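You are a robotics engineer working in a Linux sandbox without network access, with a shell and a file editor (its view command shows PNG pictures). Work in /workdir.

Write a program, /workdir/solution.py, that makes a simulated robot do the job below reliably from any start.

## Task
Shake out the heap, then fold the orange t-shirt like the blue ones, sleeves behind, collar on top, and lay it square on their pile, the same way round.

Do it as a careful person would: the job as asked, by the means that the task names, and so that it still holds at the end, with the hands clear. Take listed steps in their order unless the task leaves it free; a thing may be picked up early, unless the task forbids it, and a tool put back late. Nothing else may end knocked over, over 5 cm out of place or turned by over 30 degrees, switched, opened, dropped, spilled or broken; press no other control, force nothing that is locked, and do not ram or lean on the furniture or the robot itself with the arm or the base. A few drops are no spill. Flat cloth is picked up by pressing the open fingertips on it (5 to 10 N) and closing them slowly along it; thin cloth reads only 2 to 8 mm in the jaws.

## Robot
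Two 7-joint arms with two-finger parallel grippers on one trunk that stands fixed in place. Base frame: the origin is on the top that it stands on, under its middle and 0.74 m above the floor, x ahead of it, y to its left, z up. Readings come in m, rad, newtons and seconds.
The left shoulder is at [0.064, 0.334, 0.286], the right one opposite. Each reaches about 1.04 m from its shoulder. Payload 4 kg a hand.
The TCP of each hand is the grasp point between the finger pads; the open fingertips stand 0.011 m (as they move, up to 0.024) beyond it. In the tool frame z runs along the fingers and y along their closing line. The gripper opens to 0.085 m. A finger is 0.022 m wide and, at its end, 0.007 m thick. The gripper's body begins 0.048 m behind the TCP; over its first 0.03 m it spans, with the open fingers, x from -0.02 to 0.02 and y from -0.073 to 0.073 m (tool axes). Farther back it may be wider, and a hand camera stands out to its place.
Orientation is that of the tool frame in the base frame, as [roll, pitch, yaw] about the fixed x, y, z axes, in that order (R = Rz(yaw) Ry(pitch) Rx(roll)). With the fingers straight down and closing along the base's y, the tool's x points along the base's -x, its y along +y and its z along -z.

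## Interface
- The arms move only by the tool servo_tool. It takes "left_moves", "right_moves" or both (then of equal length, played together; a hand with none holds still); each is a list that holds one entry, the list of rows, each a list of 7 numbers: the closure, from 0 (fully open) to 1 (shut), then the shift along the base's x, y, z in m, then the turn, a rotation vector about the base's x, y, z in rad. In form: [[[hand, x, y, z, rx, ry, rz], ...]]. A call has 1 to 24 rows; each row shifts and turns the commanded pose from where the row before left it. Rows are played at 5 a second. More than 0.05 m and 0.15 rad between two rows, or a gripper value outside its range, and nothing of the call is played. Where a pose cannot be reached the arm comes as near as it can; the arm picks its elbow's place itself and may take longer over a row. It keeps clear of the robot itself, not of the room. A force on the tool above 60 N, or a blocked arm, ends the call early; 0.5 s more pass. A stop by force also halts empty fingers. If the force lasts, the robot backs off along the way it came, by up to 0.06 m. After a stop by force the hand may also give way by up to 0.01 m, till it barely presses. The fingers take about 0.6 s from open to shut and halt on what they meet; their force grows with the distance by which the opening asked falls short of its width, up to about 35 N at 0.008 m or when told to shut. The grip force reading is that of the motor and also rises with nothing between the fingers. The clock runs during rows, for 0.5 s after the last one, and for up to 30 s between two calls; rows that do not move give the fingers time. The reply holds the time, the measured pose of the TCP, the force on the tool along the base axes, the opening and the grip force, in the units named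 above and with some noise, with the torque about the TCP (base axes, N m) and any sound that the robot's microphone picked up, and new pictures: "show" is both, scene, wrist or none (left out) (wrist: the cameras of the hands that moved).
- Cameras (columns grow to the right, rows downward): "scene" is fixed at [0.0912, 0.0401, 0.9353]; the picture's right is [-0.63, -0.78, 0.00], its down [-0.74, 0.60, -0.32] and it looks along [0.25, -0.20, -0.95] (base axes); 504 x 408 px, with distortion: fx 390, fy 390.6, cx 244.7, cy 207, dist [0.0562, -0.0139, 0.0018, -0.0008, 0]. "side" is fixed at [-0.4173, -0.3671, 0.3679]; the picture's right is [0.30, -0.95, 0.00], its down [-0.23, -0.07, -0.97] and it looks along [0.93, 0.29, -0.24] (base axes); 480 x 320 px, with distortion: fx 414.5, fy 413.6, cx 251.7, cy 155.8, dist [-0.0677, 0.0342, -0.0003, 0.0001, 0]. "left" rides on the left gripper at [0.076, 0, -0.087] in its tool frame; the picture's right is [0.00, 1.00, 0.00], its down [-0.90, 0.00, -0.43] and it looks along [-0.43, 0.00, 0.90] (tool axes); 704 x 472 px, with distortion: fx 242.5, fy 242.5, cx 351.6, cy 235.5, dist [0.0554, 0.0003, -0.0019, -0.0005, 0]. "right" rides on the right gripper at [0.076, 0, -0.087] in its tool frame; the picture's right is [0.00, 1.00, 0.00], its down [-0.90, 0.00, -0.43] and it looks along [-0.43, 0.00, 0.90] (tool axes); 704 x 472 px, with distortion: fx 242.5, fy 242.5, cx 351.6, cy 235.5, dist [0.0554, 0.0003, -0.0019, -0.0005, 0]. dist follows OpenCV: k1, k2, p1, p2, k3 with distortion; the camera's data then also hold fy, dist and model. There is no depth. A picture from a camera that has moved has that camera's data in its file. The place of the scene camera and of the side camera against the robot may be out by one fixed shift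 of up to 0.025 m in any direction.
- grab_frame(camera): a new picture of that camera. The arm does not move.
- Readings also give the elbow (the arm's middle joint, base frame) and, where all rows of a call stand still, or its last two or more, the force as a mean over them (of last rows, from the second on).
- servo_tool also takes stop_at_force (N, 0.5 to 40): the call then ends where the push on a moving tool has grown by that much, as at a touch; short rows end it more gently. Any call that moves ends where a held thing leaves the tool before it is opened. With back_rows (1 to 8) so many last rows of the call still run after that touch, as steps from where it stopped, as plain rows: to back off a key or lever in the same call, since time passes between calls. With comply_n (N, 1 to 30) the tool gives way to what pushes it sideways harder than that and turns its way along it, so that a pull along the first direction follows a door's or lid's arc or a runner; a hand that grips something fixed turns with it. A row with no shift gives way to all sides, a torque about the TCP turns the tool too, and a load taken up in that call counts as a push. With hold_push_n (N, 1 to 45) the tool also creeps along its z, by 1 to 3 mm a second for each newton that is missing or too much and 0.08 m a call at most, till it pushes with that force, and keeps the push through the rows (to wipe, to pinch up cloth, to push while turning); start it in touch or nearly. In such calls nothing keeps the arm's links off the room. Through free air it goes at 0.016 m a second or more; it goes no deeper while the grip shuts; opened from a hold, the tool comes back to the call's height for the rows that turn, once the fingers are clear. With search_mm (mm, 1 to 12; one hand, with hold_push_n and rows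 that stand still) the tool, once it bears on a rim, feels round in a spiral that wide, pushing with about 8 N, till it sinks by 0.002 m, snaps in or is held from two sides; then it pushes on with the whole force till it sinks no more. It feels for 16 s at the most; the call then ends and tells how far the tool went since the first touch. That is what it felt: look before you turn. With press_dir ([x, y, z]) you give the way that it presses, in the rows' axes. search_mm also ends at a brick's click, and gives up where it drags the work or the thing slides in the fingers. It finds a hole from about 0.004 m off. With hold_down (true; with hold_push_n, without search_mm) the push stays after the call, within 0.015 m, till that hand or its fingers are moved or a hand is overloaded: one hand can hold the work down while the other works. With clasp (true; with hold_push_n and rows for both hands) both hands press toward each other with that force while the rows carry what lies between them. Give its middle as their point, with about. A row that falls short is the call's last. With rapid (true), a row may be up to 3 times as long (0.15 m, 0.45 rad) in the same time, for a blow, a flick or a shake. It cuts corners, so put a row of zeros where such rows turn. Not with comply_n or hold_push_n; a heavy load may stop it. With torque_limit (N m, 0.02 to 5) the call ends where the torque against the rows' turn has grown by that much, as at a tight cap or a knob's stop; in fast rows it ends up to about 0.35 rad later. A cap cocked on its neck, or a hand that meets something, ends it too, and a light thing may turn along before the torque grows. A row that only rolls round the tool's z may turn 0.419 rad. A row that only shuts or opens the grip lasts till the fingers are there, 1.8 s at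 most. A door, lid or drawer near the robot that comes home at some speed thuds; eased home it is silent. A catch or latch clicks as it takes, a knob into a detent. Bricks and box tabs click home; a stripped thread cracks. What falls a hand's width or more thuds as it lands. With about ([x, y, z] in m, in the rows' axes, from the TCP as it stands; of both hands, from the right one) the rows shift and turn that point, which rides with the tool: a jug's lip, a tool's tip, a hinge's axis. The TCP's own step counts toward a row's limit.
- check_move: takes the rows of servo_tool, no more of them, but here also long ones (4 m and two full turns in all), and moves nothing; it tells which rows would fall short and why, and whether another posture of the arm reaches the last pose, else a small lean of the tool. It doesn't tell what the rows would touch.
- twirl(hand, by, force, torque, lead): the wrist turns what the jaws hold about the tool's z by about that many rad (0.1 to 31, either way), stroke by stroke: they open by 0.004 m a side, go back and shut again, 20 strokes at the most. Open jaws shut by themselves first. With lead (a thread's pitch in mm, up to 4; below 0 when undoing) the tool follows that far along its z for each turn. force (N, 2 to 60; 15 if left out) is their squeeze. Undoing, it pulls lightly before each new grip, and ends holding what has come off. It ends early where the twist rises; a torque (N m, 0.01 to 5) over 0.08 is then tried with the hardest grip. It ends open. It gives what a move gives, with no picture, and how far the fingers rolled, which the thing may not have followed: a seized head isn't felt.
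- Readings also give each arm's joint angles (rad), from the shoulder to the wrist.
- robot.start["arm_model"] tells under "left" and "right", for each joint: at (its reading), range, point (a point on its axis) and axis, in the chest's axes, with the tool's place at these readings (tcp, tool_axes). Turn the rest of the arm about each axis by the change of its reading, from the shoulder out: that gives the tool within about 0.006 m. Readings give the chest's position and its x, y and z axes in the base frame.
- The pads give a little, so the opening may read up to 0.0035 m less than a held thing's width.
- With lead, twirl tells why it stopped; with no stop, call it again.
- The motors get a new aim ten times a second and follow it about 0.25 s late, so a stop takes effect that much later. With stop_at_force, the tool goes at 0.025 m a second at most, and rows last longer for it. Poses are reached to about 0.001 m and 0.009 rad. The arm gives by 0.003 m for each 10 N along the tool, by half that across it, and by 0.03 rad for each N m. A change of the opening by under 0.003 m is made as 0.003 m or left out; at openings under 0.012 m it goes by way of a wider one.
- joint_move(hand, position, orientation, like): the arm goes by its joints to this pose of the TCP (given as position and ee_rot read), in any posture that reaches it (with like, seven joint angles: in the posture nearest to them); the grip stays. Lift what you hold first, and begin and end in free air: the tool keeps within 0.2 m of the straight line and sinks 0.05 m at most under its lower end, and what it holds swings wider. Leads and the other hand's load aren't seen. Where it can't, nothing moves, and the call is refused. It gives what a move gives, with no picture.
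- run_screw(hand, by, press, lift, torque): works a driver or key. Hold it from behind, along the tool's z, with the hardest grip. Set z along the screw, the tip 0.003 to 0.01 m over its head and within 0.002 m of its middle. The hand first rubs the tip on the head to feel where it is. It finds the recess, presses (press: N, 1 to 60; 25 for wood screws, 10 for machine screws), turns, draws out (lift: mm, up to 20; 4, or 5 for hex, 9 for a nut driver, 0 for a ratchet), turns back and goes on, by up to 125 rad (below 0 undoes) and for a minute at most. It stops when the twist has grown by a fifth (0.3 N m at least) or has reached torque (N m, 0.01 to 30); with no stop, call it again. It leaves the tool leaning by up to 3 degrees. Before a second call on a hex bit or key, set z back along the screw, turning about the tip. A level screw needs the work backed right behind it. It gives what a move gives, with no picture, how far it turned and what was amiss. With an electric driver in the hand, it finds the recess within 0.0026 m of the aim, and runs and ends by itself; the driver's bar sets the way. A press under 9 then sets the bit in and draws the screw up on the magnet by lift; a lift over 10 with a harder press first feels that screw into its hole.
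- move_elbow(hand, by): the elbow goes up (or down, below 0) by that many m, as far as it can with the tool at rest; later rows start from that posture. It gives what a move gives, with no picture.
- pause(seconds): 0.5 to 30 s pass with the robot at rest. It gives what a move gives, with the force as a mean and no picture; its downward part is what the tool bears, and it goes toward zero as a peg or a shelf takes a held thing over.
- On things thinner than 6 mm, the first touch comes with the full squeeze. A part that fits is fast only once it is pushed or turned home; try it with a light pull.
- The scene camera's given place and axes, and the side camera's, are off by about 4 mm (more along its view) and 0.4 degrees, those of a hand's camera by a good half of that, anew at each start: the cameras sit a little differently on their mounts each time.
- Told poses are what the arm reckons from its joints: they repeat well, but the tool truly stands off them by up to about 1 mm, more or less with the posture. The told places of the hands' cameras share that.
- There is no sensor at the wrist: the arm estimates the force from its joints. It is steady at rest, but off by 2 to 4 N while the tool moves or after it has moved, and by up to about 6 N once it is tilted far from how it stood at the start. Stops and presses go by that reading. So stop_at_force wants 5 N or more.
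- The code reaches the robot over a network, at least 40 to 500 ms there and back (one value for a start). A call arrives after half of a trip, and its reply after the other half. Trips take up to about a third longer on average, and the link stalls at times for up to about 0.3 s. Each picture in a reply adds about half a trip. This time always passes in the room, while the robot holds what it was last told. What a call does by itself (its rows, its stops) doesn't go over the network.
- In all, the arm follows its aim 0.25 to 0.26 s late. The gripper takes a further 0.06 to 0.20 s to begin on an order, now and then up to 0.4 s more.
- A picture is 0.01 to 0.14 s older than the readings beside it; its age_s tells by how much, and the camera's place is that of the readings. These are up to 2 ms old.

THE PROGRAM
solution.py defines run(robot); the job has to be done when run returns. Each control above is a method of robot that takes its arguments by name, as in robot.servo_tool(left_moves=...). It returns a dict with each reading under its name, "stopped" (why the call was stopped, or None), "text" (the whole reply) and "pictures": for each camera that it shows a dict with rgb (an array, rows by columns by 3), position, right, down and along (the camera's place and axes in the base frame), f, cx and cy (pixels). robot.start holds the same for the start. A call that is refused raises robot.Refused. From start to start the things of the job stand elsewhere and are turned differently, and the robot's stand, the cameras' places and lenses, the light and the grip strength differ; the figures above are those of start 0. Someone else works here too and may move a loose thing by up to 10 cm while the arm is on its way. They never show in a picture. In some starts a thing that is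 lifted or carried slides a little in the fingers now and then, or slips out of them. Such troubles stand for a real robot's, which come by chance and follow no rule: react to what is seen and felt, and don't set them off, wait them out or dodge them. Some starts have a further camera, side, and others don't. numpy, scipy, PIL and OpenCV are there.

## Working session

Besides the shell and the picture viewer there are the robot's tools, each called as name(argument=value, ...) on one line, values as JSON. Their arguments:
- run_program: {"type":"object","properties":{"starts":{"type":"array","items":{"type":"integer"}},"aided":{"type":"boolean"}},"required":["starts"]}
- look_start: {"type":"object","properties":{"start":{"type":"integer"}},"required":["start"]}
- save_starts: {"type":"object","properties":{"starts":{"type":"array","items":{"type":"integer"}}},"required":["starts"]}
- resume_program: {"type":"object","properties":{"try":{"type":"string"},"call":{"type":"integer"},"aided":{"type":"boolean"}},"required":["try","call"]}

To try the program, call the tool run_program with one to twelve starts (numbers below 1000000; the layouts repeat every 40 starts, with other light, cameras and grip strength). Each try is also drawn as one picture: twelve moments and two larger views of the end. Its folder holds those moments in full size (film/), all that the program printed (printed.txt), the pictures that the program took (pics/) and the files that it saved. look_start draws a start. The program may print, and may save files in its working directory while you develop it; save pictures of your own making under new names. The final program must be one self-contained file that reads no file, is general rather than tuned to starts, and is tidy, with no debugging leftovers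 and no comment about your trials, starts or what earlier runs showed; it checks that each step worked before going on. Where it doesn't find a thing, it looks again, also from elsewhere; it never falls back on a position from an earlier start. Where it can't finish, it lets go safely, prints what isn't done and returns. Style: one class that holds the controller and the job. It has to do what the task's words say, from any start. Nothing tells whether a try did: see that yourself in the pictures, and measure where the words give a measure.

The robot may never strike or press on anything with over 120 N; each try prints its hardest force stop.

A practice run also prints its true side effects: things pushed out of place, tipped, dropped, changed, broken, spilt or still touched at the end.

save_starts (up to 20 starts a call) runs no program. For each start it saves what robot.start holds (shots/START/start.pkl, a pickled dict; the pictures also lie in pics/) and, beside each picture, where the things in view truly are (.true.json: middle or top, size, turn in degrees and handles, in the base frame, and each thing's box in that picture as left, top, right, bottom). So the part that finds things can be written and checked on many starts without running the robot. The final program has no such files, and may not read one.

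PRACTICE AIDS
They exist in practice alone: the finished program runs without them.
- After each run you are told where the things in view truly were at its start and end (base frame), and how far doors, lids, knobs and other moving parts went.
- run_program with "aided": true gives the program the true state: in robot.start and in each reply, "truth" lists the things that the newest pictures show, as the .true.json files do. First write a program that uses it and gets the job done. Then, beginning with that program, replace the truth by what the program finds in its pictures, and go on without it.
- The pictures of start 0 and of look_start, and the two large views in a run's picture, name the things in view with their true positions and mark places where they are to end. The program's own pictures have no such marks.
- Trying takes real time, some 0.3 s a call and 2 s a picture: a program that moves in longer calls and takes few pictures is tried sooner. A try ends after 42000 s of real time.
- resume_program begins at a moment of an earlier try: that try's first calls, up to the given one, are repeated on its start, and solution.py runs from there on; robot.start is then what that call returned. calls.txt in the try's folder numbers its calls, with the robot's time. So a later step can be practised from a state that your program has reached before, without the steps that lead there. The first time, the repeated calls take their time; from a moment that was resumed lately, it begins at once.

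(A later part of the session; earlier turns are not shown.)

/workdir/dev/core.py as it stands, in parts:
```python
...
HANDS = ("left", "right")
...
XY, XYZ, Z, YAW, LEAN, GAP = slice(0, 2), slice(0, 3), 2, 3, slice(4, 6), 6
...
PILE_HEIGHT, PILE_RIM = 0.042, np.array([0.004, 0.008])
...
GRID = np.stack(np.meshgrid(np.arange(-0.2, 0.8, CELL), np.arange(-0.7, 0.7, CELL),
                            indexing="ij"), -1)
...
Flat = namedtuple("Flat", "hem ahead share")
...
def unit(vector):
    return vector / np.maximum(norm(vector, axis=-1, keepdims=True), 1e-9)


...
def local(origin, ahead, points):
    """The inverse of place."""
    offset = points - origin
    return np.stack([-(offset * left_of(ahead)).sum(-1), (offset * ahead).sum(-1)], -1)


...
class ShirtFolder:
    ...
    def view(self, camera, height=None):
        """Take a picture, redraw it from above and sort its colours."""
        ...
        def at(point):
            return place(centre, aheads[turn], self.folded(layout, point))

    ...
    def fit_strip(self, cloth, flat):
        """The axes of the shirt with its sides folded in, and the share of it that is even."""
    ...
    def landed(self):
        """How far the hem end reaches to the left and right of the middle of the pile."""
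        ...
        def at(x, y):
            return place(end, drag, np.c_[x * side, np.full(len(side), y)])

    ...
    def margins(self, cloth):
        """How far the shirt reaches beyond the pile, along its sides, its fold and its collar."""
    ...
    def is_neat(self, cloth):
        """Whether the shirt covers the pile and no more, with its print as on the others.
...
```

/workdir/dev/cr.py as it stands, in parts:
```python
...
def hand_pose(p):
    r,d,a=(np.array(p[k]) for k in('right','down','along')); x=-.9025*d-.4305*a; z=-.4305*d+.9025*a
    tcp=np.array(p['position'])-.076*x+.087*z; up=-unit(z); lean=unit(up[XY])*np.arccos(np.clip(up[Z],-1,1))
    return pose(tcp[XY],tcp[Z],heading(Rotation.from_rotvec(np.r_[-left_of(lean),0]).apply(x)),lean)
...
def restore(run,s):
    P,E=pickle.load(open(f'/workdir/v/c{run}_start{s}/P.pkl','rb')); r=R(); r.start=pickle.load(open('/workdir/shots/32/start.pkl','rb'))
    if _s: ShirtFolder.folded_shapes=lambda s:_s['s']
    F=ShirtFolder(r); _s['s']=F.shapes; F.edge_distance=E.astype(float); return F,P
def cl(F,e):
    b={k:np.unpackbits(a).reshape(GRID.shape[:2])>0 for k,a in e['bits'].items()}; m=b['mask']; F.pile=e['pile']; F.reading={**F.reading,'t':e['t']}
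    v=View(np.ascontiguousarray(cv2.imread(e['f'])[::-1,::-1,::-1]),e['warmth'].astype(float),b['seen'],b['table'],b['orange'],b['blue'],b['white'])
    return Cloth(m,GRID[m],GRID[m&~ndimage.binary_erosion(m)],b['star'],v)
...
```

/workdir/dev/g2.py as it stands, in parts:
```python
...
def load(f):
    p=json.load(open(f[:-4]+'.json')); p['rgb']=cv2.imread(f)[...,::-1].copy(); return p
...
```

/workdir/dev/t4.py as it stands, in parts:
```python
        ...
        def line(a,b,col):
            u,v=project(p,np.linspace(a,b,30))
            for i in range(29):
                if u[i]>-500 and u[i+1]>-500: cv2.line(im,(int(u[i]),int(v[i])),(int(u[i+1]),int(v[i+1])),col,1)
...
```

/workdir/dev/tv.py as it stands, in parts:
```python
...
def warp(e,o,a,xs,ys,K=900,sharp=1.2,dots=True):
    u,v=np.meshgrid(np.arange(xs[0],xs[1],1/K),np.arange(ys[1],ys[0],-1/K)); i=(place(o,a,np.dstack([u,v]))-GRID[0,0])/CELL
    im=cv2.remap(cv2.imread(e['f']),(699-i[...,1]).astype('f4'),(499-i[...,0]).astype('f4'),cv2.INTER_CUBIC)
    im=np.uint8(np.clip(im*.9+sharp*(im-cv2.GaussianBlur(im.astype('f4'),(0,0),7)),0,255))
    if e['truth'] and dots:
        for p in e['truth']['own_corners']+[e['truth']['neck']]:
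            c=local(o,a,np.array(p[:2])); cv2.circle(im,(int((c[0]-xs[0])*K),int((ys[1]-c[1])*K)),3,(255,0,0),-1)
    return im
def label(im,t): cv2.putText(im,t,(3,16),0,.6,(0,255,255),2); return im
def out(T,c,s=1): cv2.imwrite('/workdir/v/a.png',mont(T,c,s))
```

View /workdir/v/a.png

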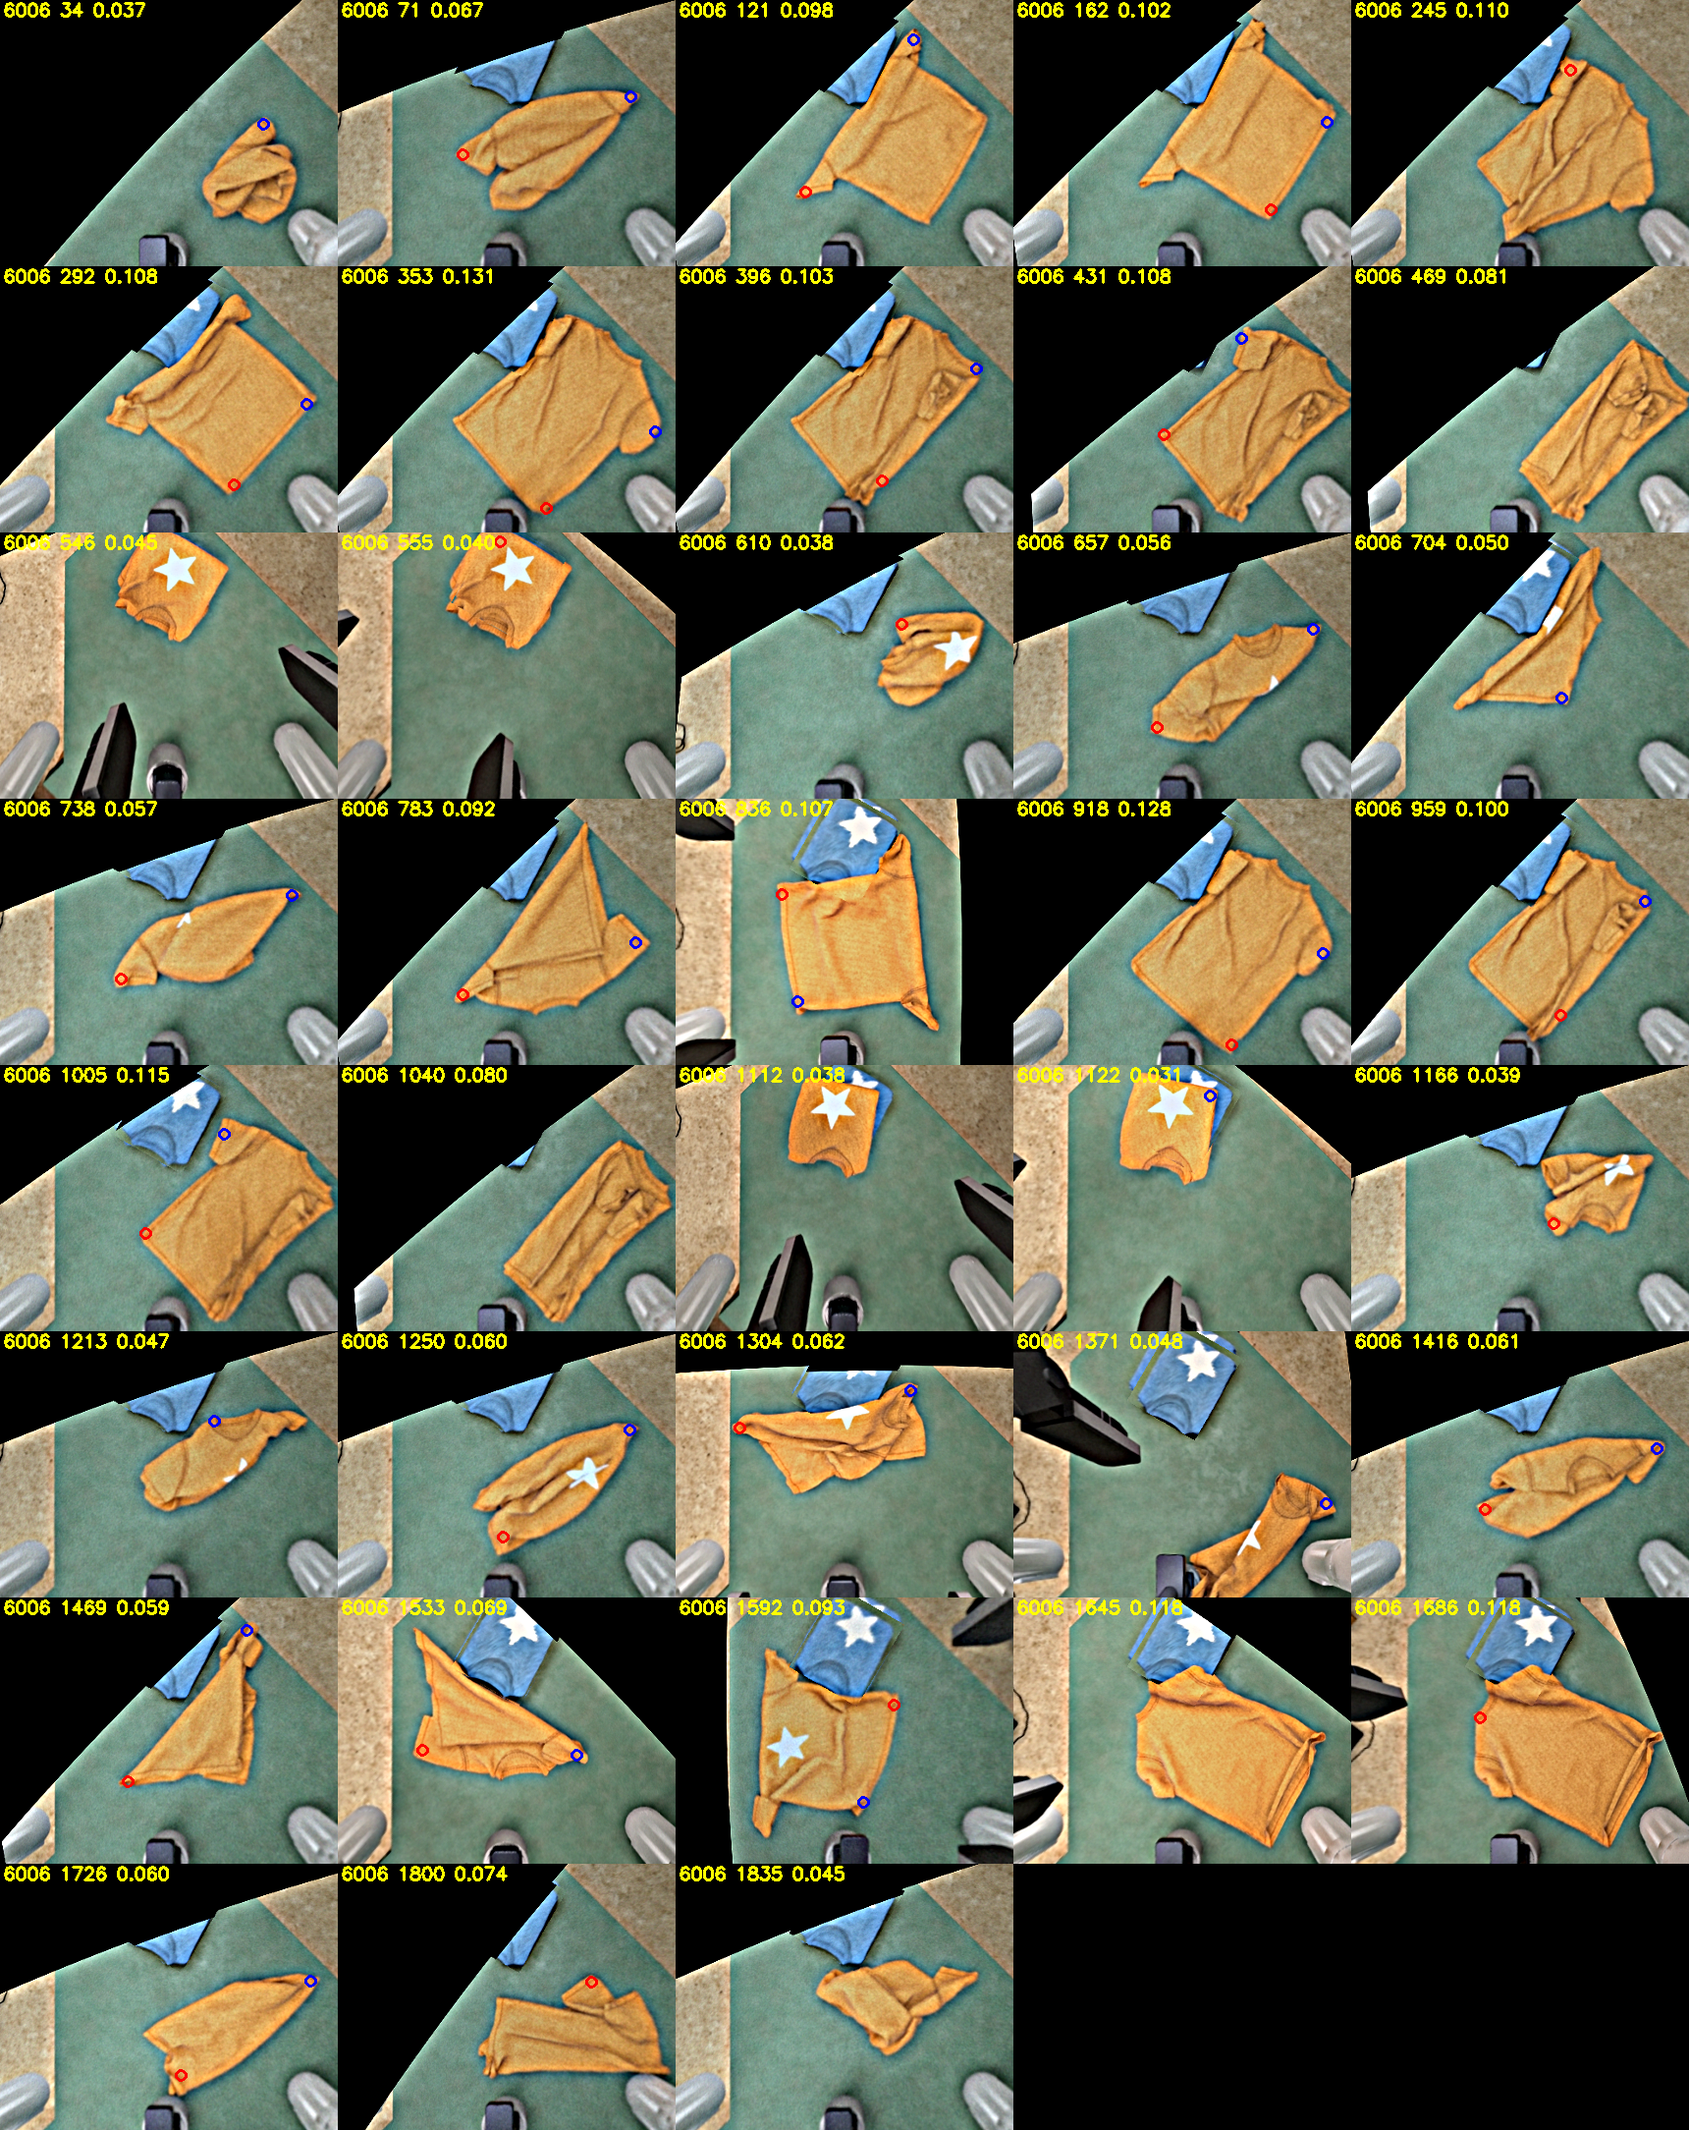

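```bash
cd /workdir/dev; cat tv.py | head -40; cat > c3.py <<'E'
"""c3.py run starts: strip, landed views, end for each stack"""
from cr import *; from tv import warp,label,out
T=[]
for s in sys.argv[2].split(','):
    F,P=restore(sys.argv[1],s); r=F.robot
    for i,e in enumerate(P):
        if e['tag']!='end': continue
        p=e['pile']; F.pile=p
        j=i-1; L=[]
        while P[j]['tag']=='landed': L.insert(0,P[j]); j-=1
        hov=[]
        while P[j]['tag']!='look':
            if P[j]['tag']=='hover': hov.append(P[j])
            j-=1
        c=cl(F,P[j]); F.pile=p
        mid=np.mean([h['pose'][XY] for h in hov[-2:]],0); ahead=unit(mid-c.points.mean(0))
        st=F.fit_strip(c,Flat(c.points.mean(0)-.21*ahead,ahead,1)); st=F.fit_strip(c,st)
        K=700
        im=warp(P[j],st.hem,st.ahead,(-.16,.16),(-.02,.44),K,dots=False)
        for x in(-.0945,0,.0945): cv2.line(im,(int((x+.16)*K),0),(int((x+.16)*K),999),(255,255,255),1)
        for k in hov[-2:]:
            u=local(st.hem,st.ahead,k['pose'][XY]); cv2.circle(im,(int((u[0]+.16)*K),int((.44-u[1])*K)),5,(0,0,255) if k['cam']=='left' else (255,0,0),2)
        row=[label(im,f"{s} {P[j]['t']:.0f}")]; info=[]
        for a,b in zip(L[::2],L[1::2]):
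            pics={k['cam']:load(k['raw']) for k in(a,b)}; F.at={h:hand_pose(pics[h]) for h in HANDS}
            r.grab_frame=lambda camera:{'pictures':{camera:pics[camera]}}
            info.append((np.int_(1000*F.landed()).tolist(),int(1000*local(p.centre,p.collar,(F.at['left'][XY]+F.at['right'][XY])/2)[0]),int(1000*norm(F.at['left'][XY]-F.at['right'][XY]))))
        ims=[]
        for h in HANDS:
            v=F.view(h,PILE_HEIGHT+.008); cv2.imwrite('/tmp/l.png',v.rgb[::-1,::-1,::-1]); B=warp(dict(f='/tmp/l.png'),p.centre,p.collar,(-.16,.16),(-.23,.23),K,dots=False)
            w,hh=p.size/2; cv2.rectangle(B,(int((.16-w)*K),int((.23-hh)*K)),(int((.16+w)*K),int((.23+hh)*K)),(255,255,255),1); row.append(B)
        B=warp(e,p.centre,p.collar,(-.16,.16),(-.23,.23),K,dots=False); cv2.rectangle(B,(int((.16-w)*K),int((.23-hh)*K)),(int((.16+w)*K),int((.23+hh)*K)),(255,255,255),1)
        ce=cl(F,e); row.append(label(B,f"{F.is_neat(ce)}")); T+=row
        print(s,int(e['t']),info,*[np.int_(1000*m) for m in F.margins(ce)],np.int_(1000*local(p.centre,p.collar,GRID[ce.star].mean(0))),p.size.round(3))
out(T,8)
E
time python3 c3.py 016 6000,6001,6002,6004,6005
```

```text
"""Top views saved by dbg (m*.png), with their log entries."""
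import sys,glob,re,pickle,os; sys.path.insert(0,'/workdir/dev')
from core import *; from mont import mont
def looks(d):
    log=open(d+'/log.txt').read(); ms=list(re.finditer(r'\[(\d+)s \d+ #(\d+)\] looked (\w+)',log))
    fs=[f for f in sorted(glob.glob(d+'/m*.png'),key=lambda f:int(re.search(r'/m(\d+)',f)[1])) if re.search(r'_(heap|rope|flap|diam|sleeves|flat|swap|side|end|again)\.png',f)]
    out=[]
    for i,(m,f) in enumerate(zip(ms,fs)):
        assert m[3] in f,(m[3],f)
        txt=log[m.start():ms[i+1].start() if i+1<len(ms) else None]; t=re.search(r'truth (\{.*?\})',txt)
        P=re.findall(r'pile \[ ?(\S+) +(\S+) *\] (\S+) \[(\S+) +(\S+) *\]',log[:m.start()])[-1]; v=[float(x) for x in P]
        out.append(dict(t=int(m[1]),n=int(m[2]),tag=m[3],f=f,txt=txt,truth=eval(t[1]) if t else None,pile=Pile(np.array(v[:2]),towards(np.radians(v[2])),np.array(v[3:]))))
    return out
def axes(txt,key='flat'):
    m=re.search(key+r' \[ ?(\S+) +(\S+) *\] (\S+)',txt); return m and (np.array([float(m[1]),float(m[2])]),towards(np.radians(float(m[3]))))
def warp(e,o,a,xs,ys,K=900,sharp=1.2,dots=True):
    u,v=np.meshgrid(np.arange(xs[0],xs[1],1/K),np.arange(ys[1],ys[0],-1/K)); i=(place(o,a,np.dstack([u,v]))-GRID[0,0])/CELL
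    im=cv2.remap(cv2.imread(e['f']),(699-i[...,1]).astype('f4'),(499-i[...,0]).astype('f4'),cv2.INTER_CUBIC)
    im=np.uint8(np.clip(im*.9+sharp*(im-cv2.GaussianBlur(im.astype('f4'),(0,0),7)),0,255))
    if e['truth'] and dots:
        for p in e['truth']['own_corners']+[e['truth']['neck']]:
            c=local(o,a,np.array(p[:2])); cv2.circle(im,(int((c[0]-xs[0])*K),int((ys[1]-c[1])*K)),3,(255,0,0),-1)
    return im
def label(im,t): cv2.putText(im,t,(3,16),0,.6,(0,255,255),2); return im
def out(T,c,s=1): cv2.imwrite('/workdir/v/a.png',mont(T,c,s))Traceback (most recent call last):
  File "/workdir/dev/c3.py", line 30, in <module>
    v=F.view(h,PILE_HEIGHT+.008); cv2.imwrite('/tmp/l.png',v.rgb[::-1,::-1,::-1]); B=warp(dict(f='/tmp/l.png'),p.centre,p.collar,(-.16,.16),(-.23,.23),K,dots=False)
                                                                                     ~~~~^^^^^^^^^^^^^^^^^^^^^^^^^^^^^^^^^^^^^^^^^^^^^^^^^^^^^^^^^^^^^^^^^^^^^^^^^^^
  File "/workdir/dev/tv.py", line 20, in warp
    if e['truth'] and dots:
       ~^^^^^^^^^
KeyError: 'truth'

real	0m1.358s
user	0m1.320s
sys	0m0.142s
```

View /workdir/v/a.png

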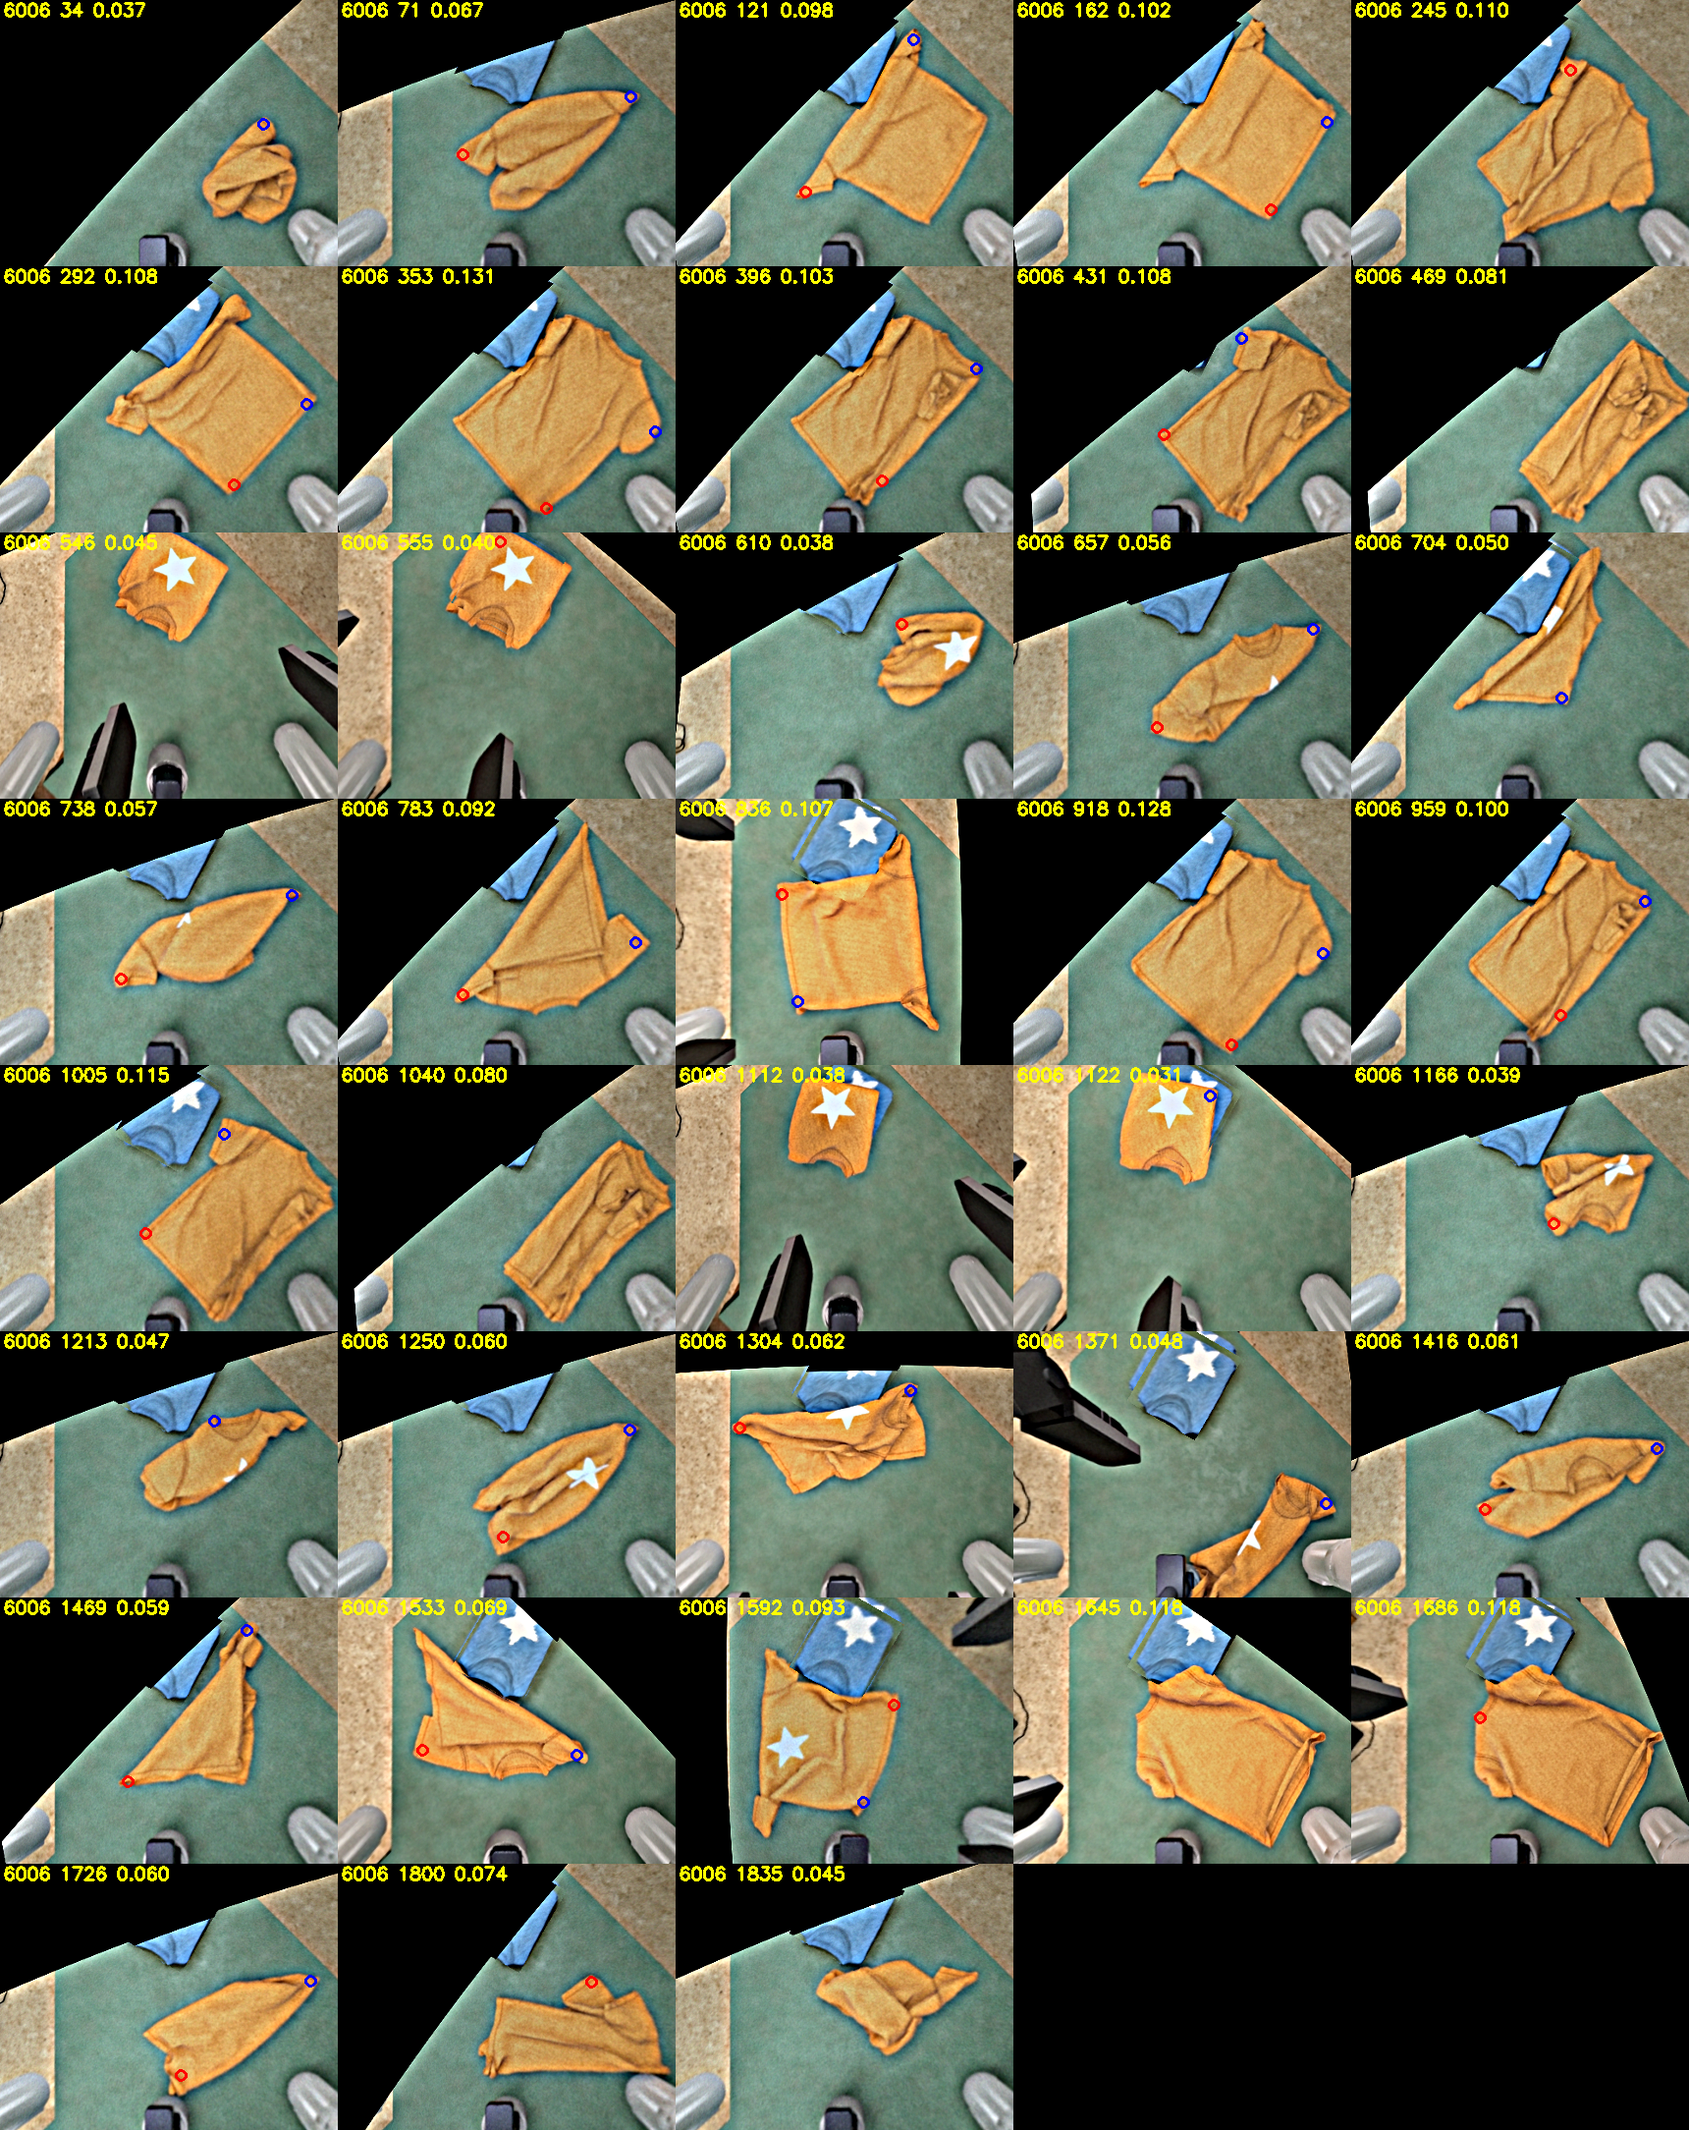

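```bash
cd /workdir/dev; sed -i "s#dict(f='/tmp/l.png')#dict(f='/tmp/l.png',truth=None)#" c3.py; time python3 c3.py 016 6000,6001,6002,6004,6005
```

```text
6000 683 [([-64, 103], 1, 139), ([-84, 86], -10, 140)] [-1 -2 -3 -2  0  0  0] [14 20 30 29 25 28 -8] [-15 -11  -8  -6  -7] [24 22] [-11 -20] [0.192 0.229]
6000 1068 [([-66, 96], 0, 145)] [-8 -7 -6 -5 -2 -2 -3] [ 8  8  7  7 10 11 -8] [3 4 5 5 5] [14  0] [ -4 -42] [0.192 0.23 ]
6001 735 [([-33, 100], 0, 146), ([-59, 88], -18, 145)] [ -9  -9 -10 -10 -11 -14  -5] [-10  -1  -2  -2  -3  -4  -7] [ 0  0  0  0 -7] [-13 -18] [ 13 -54] [0.192 0.231]
6001 1256 [([-72, 112], -1, 141), ([-85, 108], -12, 141), ([-91, 105], -18, 141)] [-26 -24 -23 -19 -16 -14 -12] [ 4  4  4  5 14 12  0] [ 7  2 -2  0  0] [-22 -14] [ 14 -62] [0.194 0.23 ]
6002 947 [([-52, 109], 0, 140), ([-80, 75], -17, 140)] [ -9 -13 -15 -19 -21 -21 -19] [-4 -4 -4 -6 -8 -8 -8] [-12 -10 -10 -10 -10] [-3  4] [  0 -47] [0.192 0.232]
6002 1311 [([-60, 102], 0, 147), ([-86, 81], -13, 146)] [ -7  -5  -7  -7 -11 -17 -19] [3 1 1 3 5 5 5] [-12  -8  -6 -10 -14] [6 6] [  1 -43] [0.192 0.232]
6004 1023 [([-100, 95], 0, 145), ([-96, 102], 1, 144), ([-98, 100], 0, 145)] [22 19 17 15 14 14 13] [-11  -5  -3  -1   0   5   2] [-17 -14 -12 -12 -12] [ 6 10] [-24 -28] [0.189 0.232]
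6004 1532 [([-104, 72], 0, 143), ([-88, 86], 8, 144)] [12 10  9 10 10  9  8] [-11  -8  -6  -4  -4  -5 -22] [ 4  6  8 10 11] [  0 -16] [-27 -54] [0.189 0.231]
6005 396 [([-65, 80], 0, 145)] [ -6  -7  -9  -9 -10 -10 -11] [-8 -8 -7 -4 -2  0  0] [-27 -24 -24 -24 -25] [10  4] [  0 -42] [0.191 0.229]
6005 1076 [([-52, 75], 0, 137)] [-23 -24 -25 -28 -26 -22 -22] [-11  -6  -1   2   5   5   4] [-23 -17 -15 -14 -11] [-4 -5] [ -9 -59] [0.191 0.229]
6005 1773 [([-64, 94], 0, 139)] [-9 -9 -8 -6  0 -3 -5] [ 2  3  4  5  7  6 -1] [-18 -19 -19 -14 -14] [18 13] [ -9 -32] [0.191 0.229]
real	0m6.213s
user	0m5.496s
sys	0m0.523s
```

View /workdir/v/a.png

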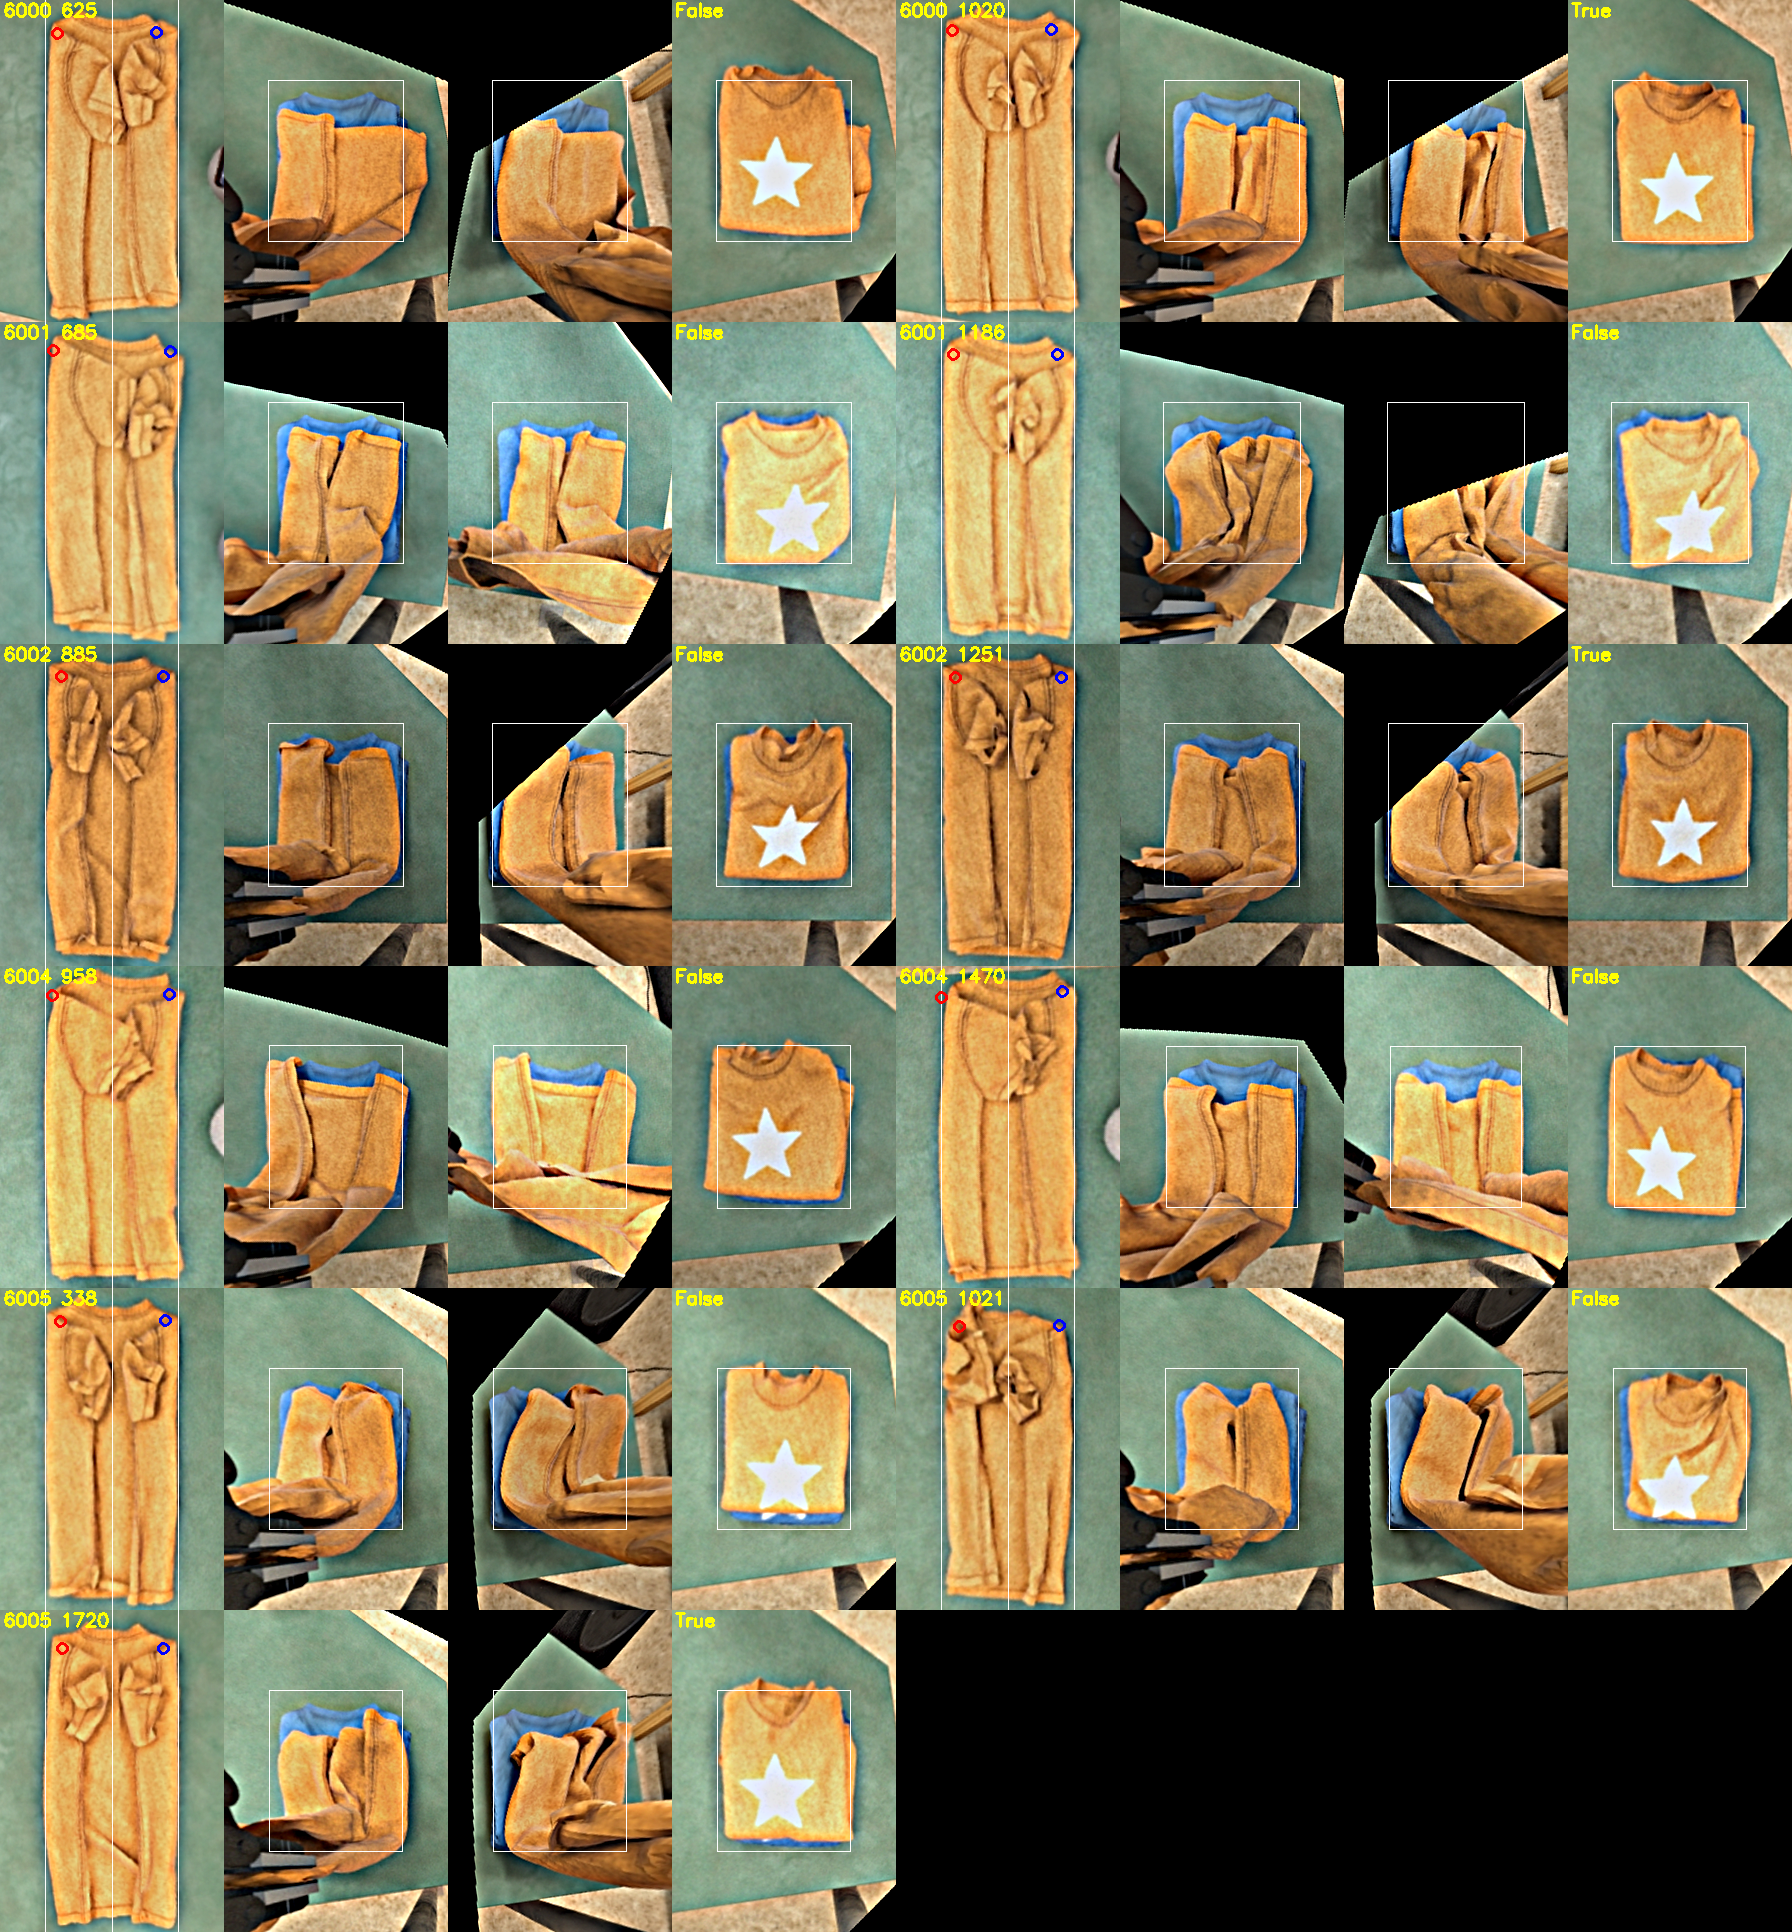

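```bash
cd /workdir/dev; time python3 c3.py 016 6003,6006,6007,6008,6009,6010,6011; ls /workdir/runs | sed 's/_start.*//' | uniq -c | tr '\n' ' '; ls /workdir/runs | grep -v '^0[01][0-9]_start[0-9]*$'
```

```text
6006 545 [([-79, 104], 0, 158), ([-105, 104], -7, 159), ([-113, 103], -6, 159)] [12 12 11 12 18 16 11] [ 4 13 16 17 18 20 17] [-12 -11 -10 -10 -12] [9 8] [  1 -29] [0.185 0.225]
6006 1111 [([-76, 98], 0, 155), ([-87, 98], -6, 155), ([-88, 95], -9, 155)] [-59 -44 -35 -24 -13  -3   4] [-93 -47  21  32  28  23  17] [-75 -31 -39 -49 -60] [19 50] [35  0] [0.186 0.224]
6007 548 [([-41, 103], 0, 146), ([-81, 102], -18, 146), ([-83, 110], -17, 146)] [21 30 23 17 15 10  2] [ 3  6  9 12 18 15  9] [-21 -22 -18 -13 -10] [ 1 -2] [ -1 -41] [0.193 0.231]
6007 1017 [([-65, 101], 0, 145), ([-80, 81], -11, 145)] [5 6 4 5 6 3 0] [-19 -18 -15 -11  -8  -8 -11] [-13  -9  -6  -6  -5] [13 13] [-18 -37] [0.193 0.231]
6007 1395 [([-83, 95], 0, 144)] [-8 -6 -4 -1  0 -1 -5] [-3 -3 -2 -1  1  3 -6] [ 0  0 -2 -1 -2] [ 3 -7] [  1 -46] [0.193 0.231]
6008 729 [([-75, 104], -1, 153), ([-92, 91], -9, 153)] [7 6 6 6 7 8 7] [ 3  4  4  3  2  0 -4] [ 0  1  2  0 -4] [ -9 -16] [  1 -56] [0.191 0.231]
6009 521 [([-74, 104], 0, 141), ([-90, 95], -8, 140)] [0 6 8 8 4 0 0] [-7 -6 -4 -2 -1 -1 -3] [-11 -11 -10  -8  -8] [0 0] [  7 -42] [0.194 0.234]
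6010 497 [([-68, 98], 0, 147), ([-91, 79], -10, 147)] [ 1  0 -3 -1 -1 -2  1] [-2  0 -1 -3 -2 -2 -1] [-5 -3 -3 -5 -7] [3 0] [ -6 -49] [0.189 0.229]
6011 394 [([-54, 109], -1, 134), ([-87, 89], -18, 134)] [ 6  4  1  0  1  0 -4] [ 3  3  2  2  1 -2 -7] [-6 -3 -2 -2 -5] [-7 -1] [  4 -47] [0.191 0.23 ]
      1 003      12 004      12 005      12 007      12 008      12 009      12 010      12 011      12 012      12 013      12 014      12 015      12 016      15 mock mock_start0
mock_start10
mock_start12
mock_start18
mock_start20
mock_start24
mock_start29
mock_start3
mock_start32
mock_start36
mock_start4
mock_start5
mock_start6
mock_start7
mock_start9
real	0m5.758s
user	0m5.115s
sys	0m0.373s
```

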